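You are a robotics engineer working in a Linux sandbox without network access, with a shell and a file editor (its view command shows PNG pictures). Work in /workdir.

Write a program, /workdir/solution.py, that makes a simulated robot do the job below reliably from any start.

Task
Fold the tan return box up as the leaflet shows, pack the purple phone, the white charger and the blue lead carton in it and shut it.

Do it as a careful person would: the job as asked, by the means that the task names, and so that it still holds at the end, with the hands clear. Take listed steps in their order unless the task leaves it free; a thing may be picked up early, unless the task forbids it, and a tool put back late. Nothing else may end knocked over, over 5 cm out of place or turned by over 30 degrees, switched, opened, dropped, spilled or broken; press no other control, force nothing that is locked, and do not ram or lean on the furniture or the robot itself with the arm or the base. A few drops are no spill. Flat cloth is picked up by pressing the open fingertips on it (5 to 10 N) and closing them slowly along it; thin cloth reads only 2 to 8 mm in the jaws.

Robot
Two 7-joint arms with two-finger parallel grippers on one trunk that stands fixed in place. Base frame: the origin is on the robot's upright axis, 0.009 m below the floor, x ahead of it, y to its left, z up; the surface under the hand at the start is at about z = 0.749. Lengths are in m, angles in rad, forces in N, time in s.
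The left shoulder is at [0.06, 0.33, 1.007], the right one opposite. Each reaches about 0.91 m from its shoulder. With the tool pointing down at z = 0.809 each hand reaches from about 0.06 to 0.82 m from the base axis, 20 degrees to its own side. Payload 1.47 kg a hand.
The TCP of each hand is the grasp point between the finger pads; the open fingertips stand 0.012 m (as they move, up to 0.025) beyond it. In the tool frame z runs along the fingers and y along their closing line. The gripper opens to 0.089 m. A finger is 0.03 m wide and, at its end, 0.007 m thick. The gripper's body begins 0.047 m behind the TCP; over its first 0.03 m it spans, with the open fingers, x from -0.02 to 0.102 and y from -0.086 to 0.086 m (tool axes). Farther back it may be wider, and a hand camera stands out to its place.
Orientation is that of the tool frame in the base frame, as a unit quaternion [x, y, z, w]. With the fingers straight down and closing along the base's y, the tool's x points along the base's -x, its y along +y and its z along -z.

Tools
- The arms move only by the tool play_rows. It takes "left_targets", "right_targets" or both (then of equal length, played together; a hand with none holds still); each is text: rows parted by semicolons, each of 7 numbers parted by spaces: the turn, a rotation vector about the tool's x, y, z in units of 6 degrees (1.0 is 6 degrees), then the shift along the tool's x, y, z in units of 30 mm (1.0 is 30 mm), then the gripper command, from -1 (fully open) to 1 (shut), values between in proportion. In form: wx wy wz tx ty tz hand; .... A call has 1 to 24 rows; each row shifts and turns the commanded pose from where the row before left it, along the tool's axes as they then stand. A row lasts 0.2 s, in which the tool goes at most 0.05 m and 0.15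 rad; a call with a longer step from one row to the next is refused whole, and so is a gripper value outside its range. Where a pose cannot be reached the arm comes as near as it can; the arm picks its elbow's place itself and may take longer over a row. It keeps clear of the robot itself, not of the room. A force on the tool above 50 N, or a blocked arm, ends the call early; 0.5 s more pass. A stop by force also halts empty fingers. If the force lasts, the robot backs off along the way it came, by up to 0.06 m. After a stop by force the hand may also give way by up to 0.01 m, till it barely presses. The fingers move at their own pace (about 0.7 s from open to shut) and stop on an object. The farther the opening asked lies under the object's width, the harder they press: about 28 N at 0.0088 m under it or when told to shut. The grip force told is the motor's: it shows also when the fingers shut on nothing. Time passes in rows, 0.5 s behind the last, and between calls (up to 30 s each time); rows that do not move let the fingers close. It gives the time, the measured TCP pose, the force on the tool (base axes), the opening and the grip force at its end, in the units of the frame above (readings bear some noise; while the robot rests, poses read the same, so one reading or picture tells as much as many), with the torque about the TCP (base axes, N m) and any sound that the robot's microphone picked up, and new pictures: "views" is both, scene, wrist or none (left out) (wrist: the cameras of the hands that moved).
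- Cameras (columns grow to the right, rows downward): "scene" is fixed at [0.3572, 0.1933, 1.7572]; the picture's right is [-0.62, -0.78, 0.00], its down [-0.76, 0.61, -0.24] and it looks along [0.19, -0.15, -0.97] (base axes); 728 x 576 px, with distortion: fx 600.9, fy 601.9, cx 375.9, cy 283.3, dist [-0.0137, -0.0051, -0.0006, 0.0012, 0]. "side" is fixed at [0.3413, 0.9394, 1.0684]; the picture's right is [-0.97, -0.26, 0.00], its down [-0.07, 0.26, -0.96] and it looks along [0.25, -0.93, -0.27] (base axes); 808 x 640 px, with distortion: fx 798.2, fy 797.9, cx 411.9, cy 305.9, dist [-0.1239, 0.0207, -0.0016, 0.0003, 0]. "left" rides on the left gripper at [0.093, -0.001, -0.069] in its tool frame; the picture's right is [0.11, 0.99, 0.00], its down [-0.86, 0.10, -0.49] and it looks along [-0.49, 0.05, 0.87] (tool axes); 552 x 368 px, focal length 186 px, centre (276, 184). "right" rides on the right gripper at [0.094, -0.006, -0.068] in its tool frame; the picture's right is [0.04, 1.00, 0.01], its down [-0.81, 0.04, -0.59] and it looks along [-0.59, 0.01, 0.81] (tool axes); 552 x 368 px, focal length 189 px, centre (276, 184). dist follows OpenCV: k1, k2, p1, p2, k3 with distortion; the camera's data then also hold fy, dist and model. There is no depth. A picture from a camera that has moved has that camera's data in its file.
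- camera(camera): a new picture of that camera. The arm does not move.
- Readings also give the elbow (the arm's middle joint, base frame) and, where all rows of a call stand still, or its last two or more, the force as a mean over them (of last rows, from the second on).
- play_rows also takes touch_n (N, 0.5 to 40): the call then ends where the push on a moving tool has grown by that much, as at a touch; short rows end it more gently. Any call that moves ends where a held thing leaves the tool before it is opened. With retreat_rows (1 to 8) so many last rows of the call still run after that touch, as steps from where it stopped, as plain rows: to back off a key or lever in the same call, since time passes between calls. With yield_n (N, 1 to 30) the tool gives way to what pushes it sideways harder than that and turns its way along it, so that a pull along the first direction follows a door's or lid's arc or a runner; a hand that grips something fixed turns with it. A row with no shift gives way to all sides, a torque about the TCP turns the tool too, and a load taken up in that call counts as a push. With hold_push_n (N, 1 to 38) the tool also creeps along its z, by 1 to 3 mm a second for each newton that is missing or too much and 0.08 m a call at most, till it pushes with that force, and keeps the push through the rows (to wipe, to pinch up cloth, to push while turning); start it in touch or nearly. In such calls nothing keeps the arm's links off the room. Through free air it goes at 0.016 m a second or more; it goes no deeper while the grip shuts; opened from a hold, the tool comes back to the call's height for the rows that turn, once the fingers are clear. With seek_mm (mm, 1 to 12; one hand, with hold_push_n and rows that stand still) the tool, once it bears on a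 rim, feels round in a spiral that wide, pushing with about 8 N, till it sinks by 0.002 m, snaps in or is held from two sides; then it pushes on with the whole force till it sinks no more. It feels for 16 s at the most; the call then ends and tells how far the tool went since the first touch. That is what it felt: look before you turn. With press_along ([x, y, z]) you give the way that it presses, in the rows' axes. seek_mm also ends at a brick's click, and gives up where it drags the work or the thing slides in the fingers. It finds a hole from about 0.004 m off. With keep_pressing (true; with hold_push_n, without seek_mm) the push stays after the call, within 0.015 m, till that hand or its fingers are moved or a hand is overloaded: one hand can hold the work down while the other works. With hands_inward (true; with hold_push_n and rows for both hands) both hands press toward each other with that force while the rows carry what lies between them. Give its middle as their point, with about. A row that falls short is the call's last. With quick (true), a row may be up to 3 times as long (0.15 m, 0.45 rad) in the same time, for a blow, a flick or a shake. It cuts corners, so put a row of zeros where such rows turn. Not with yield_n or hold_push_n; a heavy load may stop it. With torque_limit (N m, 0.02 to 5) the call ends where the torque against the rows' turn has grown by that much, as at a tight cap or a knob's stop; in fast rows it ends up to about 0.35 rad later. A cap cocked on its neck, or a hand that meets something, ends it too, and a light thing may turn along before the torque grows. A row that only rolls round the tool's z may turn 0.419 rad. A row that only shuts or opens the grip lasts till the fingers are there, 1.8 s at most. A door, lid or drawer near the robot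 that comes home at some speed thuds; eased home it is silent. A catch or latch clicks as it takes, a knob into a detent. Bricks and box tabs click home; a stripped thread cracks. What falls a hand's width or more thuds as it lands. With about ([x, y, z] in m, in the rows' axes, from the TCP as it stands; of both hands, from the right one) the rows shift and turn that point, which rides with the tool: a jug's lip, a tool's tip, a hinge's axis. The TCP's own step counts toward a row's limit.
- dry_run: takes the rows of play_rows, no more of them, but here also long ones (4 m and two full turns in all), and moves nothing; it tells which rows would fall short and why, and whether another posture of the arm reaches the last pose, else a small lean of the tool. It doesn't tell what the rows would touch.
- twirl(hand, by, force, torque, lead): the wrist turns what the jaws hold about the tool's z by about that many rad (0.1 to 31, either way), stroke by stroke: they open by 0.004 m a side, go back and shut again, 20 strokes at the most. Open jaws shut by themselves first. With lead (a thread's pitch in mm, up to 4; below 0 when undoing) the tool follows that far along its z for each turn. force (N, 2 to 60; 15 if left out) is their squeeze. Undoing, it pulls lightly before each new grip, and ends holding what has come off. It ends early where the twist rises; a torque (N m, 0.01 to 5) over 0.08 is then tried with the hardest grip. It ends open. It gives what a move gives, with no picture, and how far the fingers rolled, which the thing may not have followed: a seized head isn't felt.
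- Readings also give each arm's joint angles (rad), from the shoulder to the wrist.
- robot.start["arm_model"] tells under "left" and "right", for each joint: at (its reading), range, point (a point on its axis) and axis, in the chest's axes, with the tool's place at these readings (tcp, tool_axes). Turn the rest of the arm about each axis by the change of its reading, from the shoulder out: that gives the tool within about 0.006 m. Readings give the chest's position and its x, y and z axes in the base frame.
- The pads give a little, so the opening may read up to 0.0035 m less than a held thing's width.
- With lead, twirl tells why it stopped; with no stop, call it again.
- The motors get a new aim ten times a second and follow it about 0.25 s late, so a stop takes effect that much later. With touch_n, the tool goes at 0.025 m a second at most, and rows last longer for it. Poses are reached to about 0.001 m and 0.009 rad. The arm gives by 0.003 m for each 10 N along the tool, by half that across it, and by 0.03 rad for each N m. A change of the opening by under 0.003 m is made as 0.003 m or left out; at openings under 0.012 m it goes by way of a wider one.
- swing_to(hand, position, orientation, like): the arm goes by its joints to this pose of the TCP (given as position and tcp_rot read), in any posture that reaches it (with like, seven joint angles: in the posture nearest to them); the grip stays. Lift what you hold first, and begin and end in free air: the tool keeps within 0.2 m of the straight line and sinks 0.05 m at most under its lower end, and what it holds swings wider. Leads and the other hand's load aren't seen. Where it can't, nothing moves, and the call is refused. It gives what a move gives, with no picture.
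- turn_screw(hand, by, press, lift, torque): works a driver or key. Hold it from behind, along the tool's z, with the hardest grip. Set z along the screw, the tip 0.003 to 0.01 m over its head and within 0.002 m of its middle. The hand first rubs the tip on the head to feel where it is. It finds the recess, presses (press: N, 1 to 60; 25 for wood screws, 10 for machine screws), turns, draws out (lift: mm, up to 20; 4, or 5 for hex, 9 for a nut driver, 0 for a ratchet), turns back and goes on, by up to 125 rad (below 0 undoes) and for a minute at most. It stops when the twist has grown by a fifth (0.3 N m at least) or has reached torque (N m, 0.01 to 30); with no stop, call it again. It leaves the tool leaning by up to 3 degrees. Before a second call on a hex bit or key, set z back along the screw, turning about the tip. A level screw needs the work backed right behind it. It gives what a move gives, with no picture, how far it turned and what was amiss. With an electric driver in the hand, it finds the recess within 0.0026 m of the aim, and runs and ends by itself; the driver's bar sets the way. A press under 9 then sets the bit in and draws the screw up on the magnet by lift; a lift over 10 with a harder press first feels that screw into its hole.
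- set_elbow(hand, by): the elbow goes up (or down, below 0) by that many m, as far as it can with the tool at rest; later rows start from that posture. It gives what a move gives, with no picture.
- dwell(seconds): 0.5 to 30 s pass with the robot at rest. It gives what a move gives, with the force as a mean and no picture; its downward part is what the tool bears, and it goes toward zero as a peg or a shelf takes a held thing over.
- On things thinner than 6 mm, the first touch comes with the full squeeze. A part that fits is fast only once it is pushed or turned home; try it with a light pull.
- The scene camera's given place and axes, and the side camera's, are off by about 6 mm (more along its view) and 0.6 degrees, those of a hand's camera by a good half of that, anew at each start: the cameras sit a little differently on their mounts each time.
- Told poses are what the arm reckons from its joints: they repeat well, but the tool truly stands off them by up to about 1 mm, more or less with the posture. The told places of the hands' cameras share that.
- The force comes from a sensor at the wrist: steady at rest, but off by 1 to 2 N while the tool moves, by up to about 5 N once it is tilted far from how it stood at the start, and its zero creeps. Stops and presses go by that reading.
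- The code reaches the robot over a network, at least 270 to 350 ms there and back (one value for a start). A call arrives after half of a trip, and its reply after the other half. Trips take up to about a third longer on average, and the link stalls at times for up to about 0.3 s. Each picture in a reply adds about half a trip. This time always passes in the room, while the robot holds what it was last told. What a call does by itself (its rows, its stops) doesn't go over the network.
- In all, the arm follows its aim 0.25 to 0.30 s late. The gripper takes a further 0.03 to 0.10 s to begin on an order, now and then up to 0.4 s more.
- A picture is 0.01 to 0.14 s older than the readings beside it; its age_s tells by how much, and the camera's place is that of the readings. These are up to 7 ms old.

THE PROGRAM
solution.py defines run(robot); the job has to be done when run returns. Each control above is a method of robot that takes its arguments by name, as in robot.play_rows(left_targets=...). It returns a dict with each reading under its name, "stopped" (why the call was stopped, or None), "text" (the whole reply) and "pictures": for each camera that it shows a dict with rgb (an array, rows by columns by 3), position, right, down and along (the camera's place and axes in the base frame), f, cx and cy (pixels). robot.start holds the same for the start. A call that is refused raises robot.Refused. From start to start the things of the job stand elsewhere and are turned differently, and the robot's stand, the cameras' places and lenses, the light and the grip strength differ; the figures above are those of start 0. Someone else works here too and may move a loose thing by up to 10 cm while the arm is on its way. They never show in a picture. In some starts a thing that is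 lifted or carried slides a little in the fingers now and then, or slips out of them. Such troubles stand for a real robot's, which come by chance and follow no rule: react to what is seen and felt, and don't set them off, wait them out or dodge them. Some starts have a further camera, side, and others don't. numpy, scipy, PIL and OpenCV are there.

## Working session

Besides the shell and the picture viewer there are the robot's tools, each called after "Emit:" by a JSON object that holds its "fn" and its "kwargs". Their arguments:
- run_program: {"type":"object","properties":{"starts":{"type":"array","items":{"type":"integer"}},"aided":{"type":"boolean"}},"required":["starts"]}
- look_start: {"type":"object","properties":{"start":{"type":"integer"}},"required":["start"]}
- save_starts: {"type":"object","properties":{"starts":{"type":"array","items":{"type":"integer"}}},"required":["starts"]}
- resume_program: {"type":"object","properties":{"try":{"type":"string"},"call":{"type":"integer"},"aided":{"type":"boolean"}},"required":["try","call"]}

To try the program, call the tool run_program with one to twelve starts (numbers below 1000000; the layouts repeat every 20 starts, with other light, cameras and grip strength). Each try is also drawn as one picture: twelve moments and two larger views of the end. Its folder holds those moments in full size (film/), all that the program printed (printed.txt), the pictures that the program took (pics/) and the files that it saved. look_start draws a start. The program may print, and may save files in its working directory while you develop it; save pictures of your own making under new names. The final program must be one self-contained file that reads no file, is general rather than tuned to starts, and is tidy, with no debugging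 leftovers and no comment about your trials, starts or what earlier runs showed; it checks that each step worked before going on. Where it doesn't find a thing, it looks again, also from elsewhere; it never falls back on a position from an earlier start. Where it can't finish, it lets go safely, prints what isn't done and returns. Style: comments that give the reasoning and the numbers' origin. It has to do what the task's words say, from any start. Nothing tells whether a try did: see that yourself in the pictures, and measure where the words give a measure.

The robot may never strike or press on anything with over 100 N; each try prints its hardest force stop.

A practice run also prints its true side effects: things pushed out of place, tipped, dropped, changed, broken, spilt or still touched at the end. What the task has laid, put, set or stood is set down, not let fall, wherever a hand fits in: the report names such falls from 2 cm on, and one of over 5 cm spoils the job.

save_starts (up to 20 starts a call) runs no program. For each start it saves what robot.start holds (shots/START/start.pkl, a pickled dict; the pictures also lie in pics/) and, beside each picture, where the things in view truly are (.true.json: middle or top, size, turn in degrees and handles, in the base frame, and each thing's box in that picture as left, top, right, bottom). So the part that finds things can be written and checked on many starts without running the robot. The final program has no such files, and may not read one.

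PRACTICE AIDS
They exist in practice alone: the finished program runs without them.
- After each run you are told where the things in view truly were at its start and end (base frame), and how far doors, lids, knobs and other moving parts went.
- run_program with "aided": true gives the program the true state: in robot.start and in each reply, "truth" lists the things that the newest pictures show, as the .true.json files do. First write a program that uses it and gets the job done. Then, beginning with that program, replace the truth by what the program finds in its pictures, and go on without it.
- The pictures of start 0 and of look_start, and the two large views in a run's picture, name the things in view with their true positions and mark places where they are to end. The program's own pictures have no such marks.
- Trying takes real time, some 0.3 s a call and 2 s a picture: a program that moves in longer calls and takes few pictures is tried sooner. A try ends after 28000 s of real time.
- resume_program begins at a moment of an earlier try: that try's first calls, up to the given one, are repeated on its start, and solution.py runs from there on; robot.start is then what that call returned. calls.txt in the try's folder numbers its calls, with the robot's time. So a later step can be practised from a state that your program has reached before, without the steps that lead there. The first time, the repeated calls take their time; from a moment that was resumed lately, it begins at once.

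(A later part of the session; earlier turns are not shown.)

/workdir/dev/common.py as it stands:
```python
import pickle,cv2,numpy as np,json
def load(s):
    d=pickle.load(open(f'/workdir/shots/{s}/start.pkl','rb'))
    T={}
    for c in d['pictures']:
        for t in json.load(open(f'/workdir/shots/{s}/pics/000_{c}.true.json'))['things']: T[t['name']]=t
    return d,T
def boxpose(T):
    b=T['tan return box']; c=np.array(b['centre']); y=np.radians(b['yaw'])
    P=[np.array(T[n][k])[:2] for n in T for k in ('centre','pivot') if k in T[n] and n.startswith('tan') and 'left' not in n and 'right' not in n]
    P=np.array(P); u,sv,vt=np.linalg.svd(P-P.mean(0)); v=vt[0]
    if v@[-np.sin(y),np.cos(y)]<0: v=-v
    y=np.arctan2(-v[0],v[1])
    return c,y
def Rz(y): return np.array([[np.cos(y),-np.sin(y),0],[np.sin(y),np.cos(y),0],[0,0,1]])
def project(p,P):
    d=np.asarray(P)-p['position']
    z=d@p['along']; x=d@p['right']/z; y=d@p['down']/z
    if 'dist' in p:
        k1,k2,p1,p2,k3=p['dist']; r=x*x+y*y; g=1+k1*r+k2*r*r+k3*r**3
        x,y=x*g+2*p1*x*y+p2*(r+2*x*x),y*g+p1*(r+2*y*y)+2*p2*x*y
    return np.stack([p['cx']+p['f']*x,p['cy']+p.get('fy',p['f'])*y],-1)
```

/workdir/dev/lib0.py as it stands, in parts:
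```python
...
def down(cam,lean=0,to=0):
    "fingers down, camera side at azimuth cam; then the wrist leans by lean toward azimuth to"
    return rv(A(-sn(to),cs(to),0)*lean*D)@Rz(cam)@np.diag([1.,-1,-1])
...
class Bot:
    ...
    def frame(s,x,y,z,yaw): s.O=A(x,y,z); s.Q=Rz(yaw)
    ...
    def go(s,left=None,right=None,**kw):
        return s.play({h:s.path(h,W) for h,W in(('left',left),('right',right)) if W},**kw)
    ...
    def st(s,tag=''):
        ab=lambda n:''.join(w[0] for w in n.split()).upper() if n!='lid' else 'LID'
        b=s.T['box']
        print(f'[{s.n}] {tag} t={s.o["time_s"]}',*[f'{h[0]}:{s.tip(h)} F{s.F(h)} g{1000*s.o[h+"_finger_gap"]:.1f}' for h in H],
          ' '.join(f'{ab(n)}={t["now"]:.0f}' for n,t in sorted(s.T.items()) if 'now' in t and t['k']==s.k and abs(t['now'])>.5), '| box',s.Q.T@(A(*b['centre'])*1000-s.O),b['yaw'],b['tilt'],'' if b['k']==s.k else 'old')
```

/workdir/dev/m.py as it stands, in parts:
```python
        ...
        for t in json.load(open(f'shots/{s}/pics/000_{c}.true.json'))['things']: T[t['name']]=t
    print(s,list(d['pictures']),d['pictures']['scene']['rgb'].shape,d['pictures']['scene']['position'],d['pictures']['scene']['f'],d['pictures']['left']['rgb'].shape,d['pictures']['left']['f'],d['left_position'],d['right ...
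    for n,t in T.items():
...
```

View /workdir/dev/a.png

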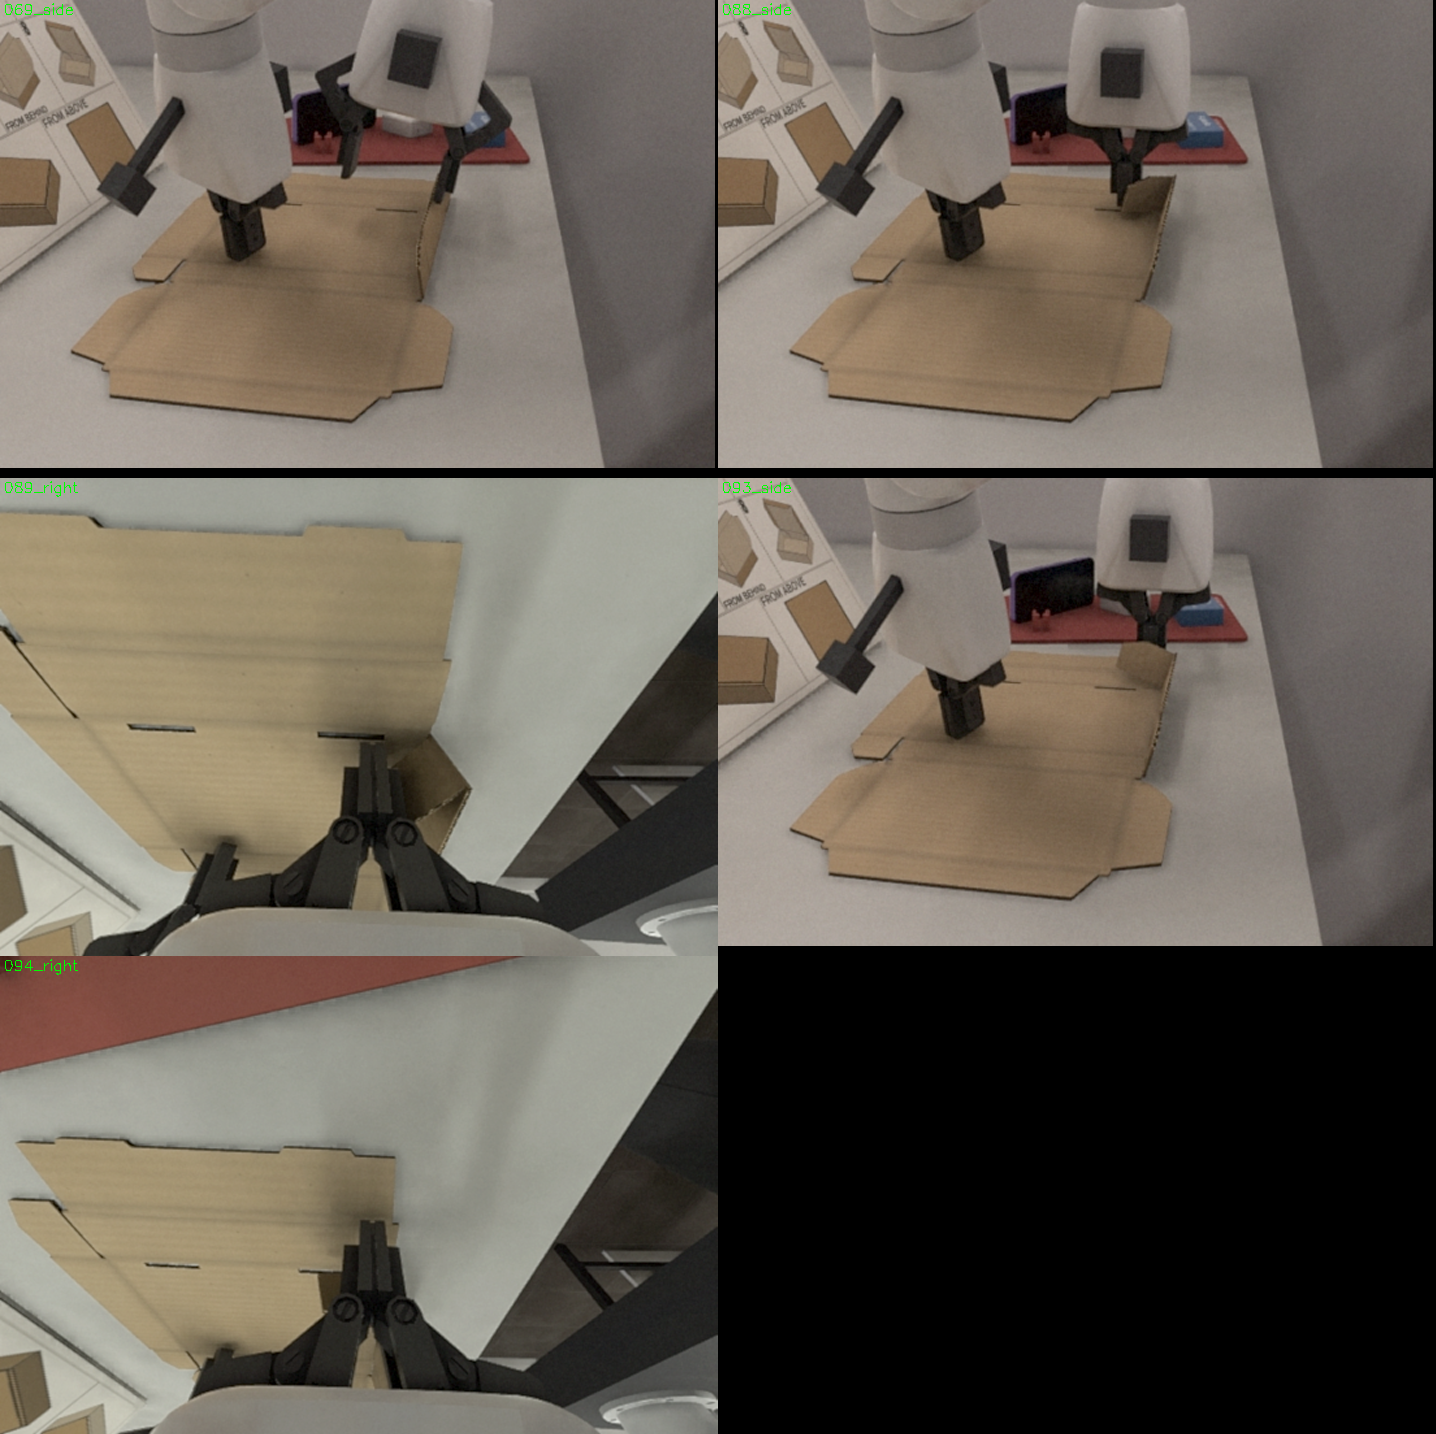

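```bash
cd /workdir; cat > dev/comp.py <<'E'
import pickle,numpy as np,glob,sys
from scipy.spatial.transform import Rotation as Rot
from scipy.optimize import nnls
np.set_printoptions(precision=2,suppress=True,linewidth=160)
M=pickle.load(open('/workdir/shots/0/start.pkl','rb'))['arm_model']
def fk(m,q):
    R=np.eye(3);t=np.zeros(3);ax=[];pt=[]
    for a,p,d in zip(m['axis'],m['point'],np.array(q)-m['at']):
        a=R@a;p=R@p+t;ax.append(a);pt.append(p); S=Rot.from_rotvec(a*d).as_matrix(); R=S@R; t=S@(t-p)+p
    x=R@m['tcp']+t; ax=np.array(ax)
    return x,np.vstack([np.cross(ax,x-np.array(pt)).T,ax.T])
A=[];y=[];Fs=[]
for f in sys.argv[1:]:
  for o,cmd,hs,kw in pickle.load(open(f,'rb')):
    for h in hs:
        F=np.array(o[h+'_wrist_force'])
        if np.linalg.norm(F)<3 or 'hold_push_n' in kw: continue
        x,J=fk(M[h],o[h+'_joint angles']); w=np.r_[F,o[h+'_wrist_torque']]
        d=np.r_[np.array(o[h+'_position'])-cmd[h][0]/1000,(Rot.from_quat(o[h+'_tcp_rot'])*Rot.from_matrix(cmd[h][1]).inv()).as_rotvec()]
        W=np.array([1,1,1,.1,.1,.1])[:,None]
        A.append(W*J*(J.T@w)); y.append(W[:,0]*d); Fs.append(w)
x,J=fk(M['left'],[1.765, -0.962, -1.965, 1.934, -1.063, 1.052, -2.15]); w=np.array([-8.7,-.6,18,-.04,.26,0])
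for k in range(3): A.append(W*J*(J.T@w)); y.append(np.array([0,0,.009,0,0,0]));Fs.append(w)
c,r=nnls(np.vstack(A),np.concatenate(y)); print(1/np.maximum(c,1e-6),r)
for a,b,w in zip(A,y,Fs): print(w,1000*b,1000*a@c)
E
ls runs/005_start0; python3 dev/comp.py runs/005_start0/log.pkl
```

```text
calls.txt
film
film.png
log.pkl
pics
printed.txt
solution.py
[1000000.       434.64     510.27 1000000.       295.12     187.44      28.36] 0.00856152350380303
[-7.4  -2.3   2.   -0.05  0.14  0.01] [-3.74 -0.51 -0.6  -0.12  1.04  0.41] [-4.16  0.48 -1.47 -0.41  1.    0.29]
[-6.7  -1.9  -0.6   0.    0.05  0.01] [-3.77 -0.51 -2.29 -0.12  1.04  0.41] [-4.42 -0.13 -3.3  -0.65  1.12  0.28]
[-5.6  -1.8  -1.3   0.02 -0.01  0.03] [-3.83 -1.02 -3.26 -0.26  0.9   0.4 ] [-3.82 -0.41 -3.46 -0.68  1.    0.31]
[-6.1  -2.7  -2.1   0.   -0.01  0.06] [-3.83 -1.04 -4.39 -0.26  0.9   0.4 ] [-4.27 -1.1  -4.63 -0.97  1.19  0.42]
[-6.3  -2.   -2.7  -0.06 -0.04  0.06] [-3.87 -1.56 -4.95 -0.55  0.89  0.53] [-4.66 -0.91 -5.07 -0.98  1.27  0.47]
[-7.6  -2.9  -2.6  -0.08  0.01  0.05] [-5.13 -2.02 -5.71 -0.56  1.18  0.67] [-5.37 -1.17 -5.7  -1.17  1.5   0.46]
[-10.1   -4.8   -2.2   -0.08   0.09   0.05] [-6.33 -2.31 -6.39 -0.99  1.59  0.66] [-6.66 -1.7  -6.72 -1.49  1.92  0.49]
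[-9.7  -3.1   3.3   0.04  0.24  0.17] [-5.87 -0.18 -0.5  -0.25  1.13  0.97] [-5.4   0.98 -1.24 -0.42  1.27  0.93]
[-8.8  -2.8   0.2   0.03  0.1   0.15] [-6.17 -0.18 -2.58 -0.39  1.27  0.83] [-5.6   0.04 -3.55 -0.77  1.41  0.85]
[-9.8  -2.8  -0.2  -0.01  0.09  0.16] [-6.16 -0.09 -3.03 -0.54  1.13  0.96] [-6.4   0.04 -4.26 -0.88  1.61  0.95]
[-9.6  -2.6  -0.7   0.    0.09  0.15] [-6.46 -0.3  -4.26 -0.68  1.27  0.96] [-6.43 -0.01 -4.57 -0.91  1.63  0.91]
[-9.1  -2.3  -1.3  -0.03  0.08  0.16] [-6.74 -0.62 -3.83 -0.68  1.27  0.96] [-6.32 -0.14 -4.87 -0.95  1.61  0.95]
[-10.6   -3.3   -1.8   -0.07   0.11   0.22] [-7.56 -1.17 -5.35 -0.97  1.26  1.23] [-7.36 -0.63 -6.17 -1.26  1.95  1.21]
[-11.8   -4.6   -1.7   -0.08   0.09   0.23] [-8.67 -1.14 -5.38 -1.12  1.69  1.23] [-7.83 -1.09 -6.79 -1.47  2.14  1.25]
[-13.9   -6.3    1.5   -0.1    0.24   0.31] [-8.89 -1.23 -4.   -1.13  1.97  1.51] [-8.18 -0.75 -5.11 -1.38  2.23  1.56]
[-8.7  -0.6  18.   -0.04  0.26  0.  ] [0. 0. 9. 0. 0. 0.] [ 1.53 -0.16  5.34  0.83 -0.31 -0.34]
[-8.7  -0.6  18.   -0.04  0.26  0.  ] [0. 0. 9. 0. 0. 0.] [ 1.53 -0.16  5.34  0.83 -0.31 -0.34]
[-8.7  -0.6  18.   -0.04  0.26  0.  ] [0. 0. 9. 0. 0. 0.] [ 1.53 -0.16  5.34  0.83 -0.31 -0.34]
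```

```bash
cd /workdir; cat > dev/e3.py <<'E'
def run(robot):
    b=Bot(robot); b.frame(0,0,751,0); W=b.W
    b.frame(0,0,b.T['box']['foot_top_z'][0]*1000,0)
    for pl,pr,cl,cr in (((520,480),(500,-110),200,150),((720,480),(740,-160),300,60),((600,480),(480,-450),20,-20)):
        b.go(left=[W((*pl,150),down(cl),0),W((*pl,3),down(cl),0)],right=[W((*pr,150),down(cr),0),W((*pr,3),down(cr),0)])
        for d in ((0,0,-5),(-4,0,-12),(-9,0,-12),(-4,4,-12),(-4,-4,-12),(-4,0,-6),(0,0,150)):
            b.go(left=[W(A(*pl,0)+d,down(cl),0,step=5 if d[2]<0 else 40)],right=[W(A(*pr,0)+d,down(cr),0,step=5 if d[2]<0 else 40)]); b.st()
E
cat dev/lib0.py dev/e3.py > solution.py
```

```text
(no output)
```

Emit:
{"fn": "run_program", "kwargs": {"starts": [1], "aided": true}}

```text
start 1: the program ran to its end; ended at 54 s after 24 calls; force stops 0; side effects: pressed on wallx+ with the arm or base; picture: runs/008_start1/film.png
truly, at the start (base frame, m): tan return box middle [0.641, 0.061, 0.735], turned -9.0 degrees; purple phone middle [0.543, -0.257, 0.77], turned 43.0 degrees; tan return box inside top [0.641, 0.063, 0.737], turned -9.0 degrees; white charger middle [0.62, -0.275, 0.75], turned 24.0 degrees; blue lead carton middle [0.672, -0.358, 0.749], turned 3.0 degrees; tan return box left side middle [0.529, 0.08, 0.735], turned to 0.0 degrees (shut 90.0, open 0.0); tan return box left front ear middle [0.514, -0.013, 0.735], turned to 0.0 degrees (shut 90.0, open 0.0); tan return box left back ear middle [0.544, 0.171, 0.735], turned to 0.0 degrees (shut 90.0, open 0.0); red job board middle [0.61, -0.296, 0.747], turned 62.0 degrees; tan return box front wall middle [0.625, -0.031, 0.735], turned to -0.0 degrees (shut 90.0, open 0.0); tan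 return box wall top middle [0.622, -0.053, 0.735], turned to -0.0 degrees (shut 90.0, open 0.0); tan return box inner wall middle [0.618, -0.074, 0.735], turned to 0.0 degrees (shut 90.0, open 0.0); tan return box back wall middle [0.656, 0.154, 0.735], turned to -0.0 degrees (shut 90.0, open 0.0); tan return box left lid wing middle [0.568, 0.26, 0.735], turned to 0.0 degrees (shut 90.0, open 0.0); tan return box lid middle [0.67, 0.24, 0.735], turned to 0.0 degrees (shut 90.0, open 0.0); tan return box right side middle [0.752, 0.043, 0.735], turned to 0.0 degrees (shut 90.0, open 0.0)
truly, at the end (base frame, m): tan return box middle [0.641, 0.061, 0.735], turned -9.0 degrees; purple phone middle [0.543, -0.257, 0.77], turned 43.0 degrees; tan return box inside top [0.641, 0.063, 0.737], turned -9.0 degrees; white charger middle [0.62, -0.275, 0.75], turned 24.0 degrees; blue lead carton middle [0.672, -0.358, 0.749], turned 3.0 degrees; tan return box lid flap middle [0.684, 0.323, 0.735], turned to 0.0 degrees (shut 90.0, open 0.0); red job board middle [0.61, -0.296, 0.747], turned 62.0 degrees; white boot stick middle [0.788, 0.603, 0.761], turned -97.0 degrees; tan return box left lid wing middle [0.568, 0.26, 0.735], turned to 0.0 degrees (shut 90.0, open 0.0); tan return box lid middle [0.67, 0.24, 0.735], turned to 0.0 degrees (shut 90.0, open 0.0); red press cover middle [0.844, 0.596, 0.758], turned -97.0 degrees; tan return box right lid wing middle [0.773, 0.226, 0.735], turned to 0.0 degrees (shut 90.0, open 0.0); tan return box left back ear middle [0.544, 0.171, 0.735], turned to 0.0 degrees (shut 90.0, open 0.0); black logic board middle [0.905, 0.589, 0.75], turned -97.0 degrees; tan return box back wall middle [0.656, 0.154, 0.735], turned to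 -0.0 degrees (shut 90.0, open 0.0); test fixture middle [0.836, 0.732, 0.759], turned -97.0 degrees
truly, parts that move: tan return box left side turns from 90 (shut) to 0 (open) degrees: 0 at the start, 0 to 0 on the way, 0 at the end; tan return box left front ear turns from 90 (shut) to 0 (open) degrees: 0 at the start, 0 to 0 on the way, 0 at the end; tan return box left back ear turns from 90 (shut) to 0 (open) degrees: 0 at the start, 0 to 0 on the way, 0 at the end; tan return box front wall turns from 90 (shut) to 0 (open) degrees: -0 at the start, -0 to -0 on the way, -0 at the end; tan return box wall top turns from 90 (shut) to 0 (open) degrees: -0 at the start, -0 to -0 on the way, -0 at the end; tan return box inner wall turns from 90 (shut) to 0 (open) degrees: 0 at the start, 0 to 0 on the way, 0 at the end; tan return box back wall turns from 90 (shut) to 0 (open) degrees: -0 at the start, -0 to -0 on the way, -0 at the end; tan return box left lid wing turns from 90 (shut) to 0 (open) degrees: 0 at the start, 0 to 0 on the way, 0 at the end
rm was blocked (forearm on something outside); the commanded pose is now the measured one
[18]  t=34.4 l:[621.3 479.5 119.3] F[-0.1 -0.4  0.4] g0.0 r:[ 531.9 -384.2  126.1] F[0. 0. 0.] g0.0  | box [641.  61.   1.] -9.0 0 
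   note: ['the right forearm leant on something, up to 62 N', 'hardest press of base, trunk or arm so far: 62 N', 'stops so far: 3']
   stopped: stopped in row 8 (right hand): the arm was blocked (forearm on something outside); the commanded pose is now the measured one
[19]  t=38.1 l:[615.3 480.3  89.4] F[-0.1  0.3 -0.1] g0.0 r:[ 523.8 -386.6  103.9] F[0.1 0.1 0. ] g0.0  | box [641.  61.   1.] -9.0 0 
   note: ['the right forearm leant on something, up to 57 N', 'hardest press of base, trunk or arm so far: 62 N', 'stops so far: 4']
   stopped: stopped in row 8 (right hand): the arm was blocked; the commanded pose is now the measured one
[20]  t=41.5 l:[609.1 479.9  60.9] F[-0.1 -0.2  0.2] g0.0 r:[ 513.4 -390.8   81.4] F[-0.1 -0.1  0.3] g0.0  | box [641.  61.   1.] -9.0 0 
   note: ['the right forearm leant on something, up to 63 N', 'hardest press of base, trunk or arm so far: 63 N', 'stops so far: 5']
   stopped: stopped in row 11 (right hand): the arm was blocked (forearm on something outside); the commanded pose is now the measured one
[21]  t=45.2 l:[601.2 482.5  17.9] F[ 0.1 -0.4 -0.4] g0.0 r:[ 499.2 -400.5   47.4] F[-0.1  0.8  0.4] g0.0  | box [641.  61.   1.] -9.0 0 
   note: ['the right forearm leant on something, up to 60 N', 'hardest press of base, trunk or arm so far: 63 N', 'stops so far: 6']
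   stopped: stopped in row 6 (right hand): the arm was blocked (forearm on something outside); the commanded pose is now the measured one
[22]  t=48.5 l:[599.1 478.7   2.6] F[ 0.  -0.2  0.1] g0.0 r:[ 495.9 -401.9   36.3] F[0.1 0.  0.2] g0.0  | box [641.  61.   1.] -9.0 0 
   note: ['the right forearm leant on something, up to 56 N', 'hardest press of base, trunk or arm so far: 63 N', 'stops so far: 7']
   stopped: stopped in row 11 (right hand): the arm was blocked (forearm on something outside); the commanded pose is now the measured one
[23]  t=52.1 l:[596.7 479.3   0.4] F[-0.1 -0.3 -0.3] g0.0 r:[ 484.7 -422.2   13.1] F[0.  1.  0.1] g0.0  | box [641.  61.   1.] -9.0 0 
   note: ['the right forearm leant on something, up to 27 N', 'hardest press of base, trunk or arm so far: 63 N', 'stops so far: 7']
[24]  t=54.3 l:[600.  479.1 149.9] F[-0.1 -0.2 -0.6] g0.0 r:[ 479.9 -451.   148.3] F[ 0.1 -0.1 -0.2] g0.0  | box [641.  61.   1.] -9.0 0
```

```bash
cd /workdir; python3 - <<'E'
s=open('dev/comp.py').read()
s=s.replace("A.append(W*J*(J.T@w)); y.append(W[:,0]*d); Fs.append(w)","""z=Rot.from_quat(o[h+'_tcp_rot']).as_matrix()[:,2]
        ex=[np.r_[z*(z@F),0,0,0],np.r_[F-z*(z@F),0,0,0],np.r_[0,0,0,w[3:]]]
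        Jt=np.vstack([np.cross(np.eye(3),x+[0,0,1.0]).T,np.eye(3)])
        ex+=[Jt[:,:2]@Jt[:,:2].T@w, Jt[:,2]*(Jt[:,2]@w)]
        if o['stopped']: continue
        A.append(W*np.hstack([J*(J.T@w),np.array(ex).T])); y.append(W[:,0]*d); Fs.append(w)""")
s='\n'.join(l for l in s.split('\n') if not l.startswith('for k in range(3)'))
open('dev/comp.py','w').write(s)
import pickle
for o,c,h,k in pickle.load(open('runs/008_start1/log.pkl','rb'))[15:20]: print(o['right_elbow'],o['right_joint angles'],o['right_position'])
E
python3 dev/comp.py runs/005_start0/log.pkl runs/008_start1/log.pkl
```

```text
[0.346, -0.301, 1.0853] [3.065, -1.255, -1.822, 0.607, -1.185, 1.691, -0.532] [0.7401, -0.1603, 0.9085]
[0.149, -0.555, 1.18] [1.731, -0.955, -1.494, 2.018, -0.979, 1.37, 0.595] [0.5392, -0.3811, 0.9096]
[0.143, -0.551, 1.1893] [1.709, -0.904, -1.555, 2.08, -0.97, 1.272, 0.62] [0.5317, -0.3841, 0.8849]
[0.139, -0.5449, 1.1981] [1.691, -0.853, -1.611, 2.142, -0.967, 1.176, 0.646] [0.5236, -0.3863, 0.8627]
[0.1341, -0.539, 1.2059] [1.674, -0.806, -1.669, 2.203, -0.963, 1.08, 0.654] [0.5131, -0.3905, 0.8402]
[ 1539.56  1210.92   915.63   645.59   432.61   718.03   230.65  3986.67 11086.9     31.28 10694.24  4871.59] 0.005028732057886893
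[-7.4  -2.3   2.   -0.05  0.14  0.01] [-3.74 -0.51 -0.6  -0.12  1.04  0.41] [-4.5   0.04 -0.77 -0.39  0.96  0.3 ]
[-6.7  -1.9  -0.6   0.    0.05  0.01] [-3.77 -0.51 -2.29 -0.12  1.04  0.41] [-4.54 -0.48 -2.52 -0.4   0.78  0.28]
[-5.6  -1.8  -1.3   0.02 -0.01  0.03] [-3.83 -1.02 -3.26 -0.26  0.9   0.4 ] [-3.89 -0.74 -2.76 -0.35  0.54  0.3 ]
[-6.1  -2.7  -2.1   0.   -0.01  0.06] [-3.83 -1.04 -4.39 -0.26  0.9   0.4 ] [-4.27 -1.55 -3.8  -0.59  0.67  0.39]
[-6.3  -2.   -2.7  -0.06 -0.04  0.06] [-3.87 -1.56 -4.95 -0.55  0.89  0.53] [-4.63 -1.21 -4.16 -0.8   0.62  0.44]
[-7.6  -2.9  -2.6  -0.08  0.01  0.05] [-5.13 -2.02 -5.71 -0.56  1.18  0.67] [-5.37 -1.62 -4.67 -0.97  0.9   0.42]
[-10.1   -4.8   -2.2   -0.08   0.09   0.05] [-6.33 -2.31 -6.39 -0.99  1.59  0.66] [-6.72 -2.46 -5.45 -1.16  1.39  0.43]
[-9.7  -3.1   3.3   0.04  0.24  0.17] [-5.87 -0.18 -0.5  -0.25  1.13  0.97] [-5.85  0.41 -0.42 -0.08  1.39  0.99]
[-8.8  -2.8   0.2   0.03  0.1   0.15] [-6.17 -0.18 -2.58 -0.39  1.27  0.83] [-5.81 -0.43 -2.6  -0.35  1.08  0.87]
[-9.8  -2.8  -0.2  -0.01  0.09  0.16] [-6.16 -0.09 -3.03 -0.54  1.13  0.96] [-6.59 -0.39 -3.16 -0.55  1.16  0.97]
[-9.6  -2.6  -0.7   0.    0.09  0.15] [-6.46 -0.3  -4.26 -0.68  1.27  0.96] [-6.57 -0.4  -3.46 -0.54  1.18  0.93]
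[-9.1  -2.3  -1.3  -0.03  0.08  0.16] [-6.74 -0.62 -3.83 -0.68  1.27  0.96] [-6.4  -0.46 -3.77 -0.66  1.15  0.96]
[-10.6   -3.3   -1.8   -0.07   0.11   0.22] [-7.56 -1.17 -5.35 -0.97  1.26  1.23] [-7.41 -1.06 -4.84 -0.97  1.44  1.2 ]
[-11.8   -4.6   -1.7   -0.08   0.09   0.23] [-8.67 -1.14 -5.38 -1.12  1.69  1.23] [-7.95 -1.71 -5.37 -1.13  1.48  1.23]
[-13.9   -6.3    1.5   -0.1    0.24   0.31] [-8.89 -1.23 -4.   -1.13  1.97  1.51] [-8.55 -1.62 -3.72 -1.09  1.94  1.55]
[-3.5  -1.5   8.1  -0.03  0.1   0.  ] [ 0.4   0.3   4.5   0.23 -0.16  0.06] [-0.04 -0.27  3.87  0.08  0.04 -0.02]
[-3.2  -2.6  11.1  -0.07  0.1   0.01] [ 0.1   0.2   4.5  -0.24 -0.14 -0.03] [ 0.51  0.03  4.88 -0.17 -0.16 -0.01]
[-2.2  -1.5  18.6  -0.14  0.26  0.04] [ 4.3   0.3  11.6   0.3  -0.56  0.06] [ 3.78  0.63 10.76  0.19 -0.5   0.1 ]
[-2.6  -5.3  24.3  -0.03  0.27  0.07] [ 4.    0.1  11.5   0.09 -0.44 -0.03] [ 4.    0.1  11.75  0.15 -0.6  -0.  ]
[ 6.2  -1.8  15.1  -0.13  0.03  0.08] [ 9.    0.2  11.8   0.51 -1.74  0.06] [ 8.69  0.04 11.25  0.34 -1.92  0.  ]
[ 5.9  -4.1  20.9   0.04  0.15  0.09] [ 8.8   0.   11.6   0.46 -1.37 -0.22] [ 8.95 -0.15 12.15  0.54 -1.59 -0.19]
[-1.   -6.7  18.9  -0.23  0.27  0.12] [ 4.3  -3.6  11.6  -0.09 -0.63 -0.13] [ 4.73 -3.02 10.78 -0.27 -0.47 -0.03]
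[ -2.9  -10.9   26.2   -0.08   0.32   0.1 ] [ 4.1  -3.8  11.5  -0.24 -0.14 -0.03] [ 4.58 -3.32 11.9  -0.3  -0.43 -0.26]
[-0.7   3.8  17.9  -0.01  0.26 -0.08] [ 4.2   4.2  11.6   0.96 -0.85  0.06] [ 4.55  4.23 11.36  0.85 -0.78  0.01]
[-0.4   1.2  21.4   0.09  0.18 -0.06] [ 3.9   4.   11.5   0.81 -0.84 -0.03] [ 4.46  3.79 11.64  0.9  -1.01 -0.16]
[ 2.7   0.    7.1  -0.04 -0.05  0.02] [ 4.2   0.3   5.7   0.34 -0.75  0.06] [ 4.01  0.63  5.37  0.26 -1.13  0.01]
[ 2.1  -1.4  10.6   0.02  0.08  0.04] [ 4.    0.1   5.5   0.28 -0.49 -0.03] [ 3.88  0.43  6.04  0.29 -0.72 -0.04]
[-3.2  -0.2   5.4  -0.06  0.04 -0.01] [ 0.    0.2   4.3  -0.   -0.   -0.28] [ 0.03  0.53  4.01 -0.06 -0.24  0.03]
[-2.3  -0.8   6.8  -0.05  0.05  0.01] [ 0.1   0.    4.4  -0.    0.   -0.27] [ 0.26 -0.06  4.78 -0.03 -0.24 -0.06]
[-0.3  -0.5  12.    0.03  0.07  0.01] [ 3.7   0.1  11.3   0.39 -0.92 -0.45] [ 3.84  0.34 11.28  0.46 -1.3   0.05]
[ 4.4   0.7  13.9  -0.12  0.01  0.04] [ 3.8  -0.1  11.5   0.15 -1.07 -0.17] [ 3.93  0.27 11.43 -0.02 -1.37 -0.16]
[ 5.4  -0.7   9.9   0.11 -0.06 -0.05] [ 6.3  -0.2  11.2   0.61 -1.74 -0.72] [ 6.49 -0.74 11.34  0.7  -2.07 -0.32]
[ 7.8   0.9  13.   -0.13 -0.05  0.08] [ 5.1  -0.6  11.5   0.18 -1.51 -0.44] [ 5.26 -0.23 11.31 -0.09 -1.74 -0.11]
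[-7.   -6.   15.5  -0.03  0.2   0.07] [ 1.7  -4.   11.2  -0.2  -0.35 -0.45] [ 1.91 -3.88 11.78 -0.12 -0.54  0.02]
[-7.6  -6.6  17.3  -0.1   0.19  0.06] [ 0.8  -4.   11.5  -0.07 -0.27 -0.44] [ 0.8  -4.06 11.6  -0.29 -0.36 -0.42]
[-3.6   2.4  12.9  -0.03  0.04 -0.07] [ 1.6   3.9  11.2   0.57 -1.02 -0.45] [ 1.96  3.58 11.2   0.5  -1.21  0.03]
[-3.4   2.6  15.6  -0.09  0.2  -0.09] [ 0.8   3.9  11.5   0.27 -0.07 -0.17] [ 0.42  3.78 11.37  0.34 -0.27 -0.15]
[-0.8  -1.    7.    0.    0.05  0.03] [ 1.7   0.    5.2  -0.03 -0.45 -0.45] [ 1.97 -0.4   6.29  0.15 -0.65  0.08]
[ 0.2   0.9   7.8  -0.06  0.07 -0.01] [ 0.8  -0.1   5.6   0.1  -0.17 -0.17] [ 1.11  1.12  6.    0.07 -0.38 -0.06]
```

View /workdir/runs/008_start1/film.png

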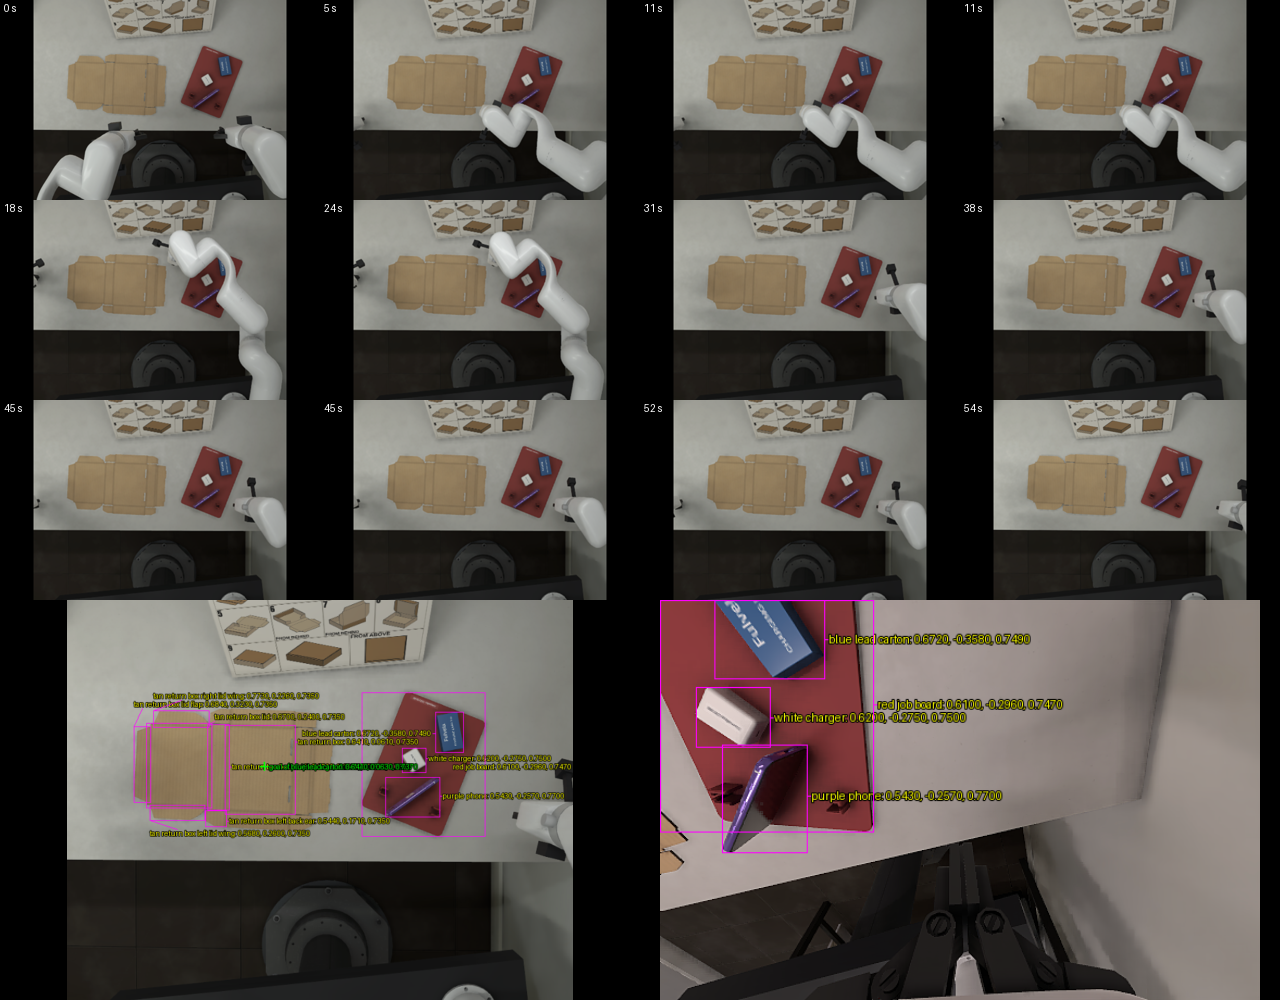

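```bash
cd /workdir/dev; cat > top.py <<'E'
from common import *
res=0.003
Y,X=np.meshgrid(np.arange(0.7,-0.8,-res),np.arange(1.2,0.0,-res))
ims=[]
for s in range(20):
    d,T=load(s); c,y=boxpose(T)
    P=np.stack([X,Y,0*X+c[2]],-1)
    p=d['pictures']['scene']; uv=project(p,P).astype(np.float32)
    im=cv2.remap(p['rgb'],uv[...,0],uv[...,1],cv2.INTER_LINEAR)[...,::-1].copy()
    px=lambda x,y:(int((0.7-y)/res),int((1.2-x)/res))
    for sy in (.33,-.33): cv2.circle(im,px(.06,sy),4,(0,255,0),-1); cv2.circle(im,px(.06,sy),int(.715/res),(0,255,0),1)
    cv2.putText(im,str(s),(5,25),0,1,(0,255,255),2); ims.append(im)
cv2.imwrite('a.png',np.vstack([np.hstack(ims[i*4:i*4+4]) for i in range(5)]))
E
python3 top.py
```

```text
(no output)
```

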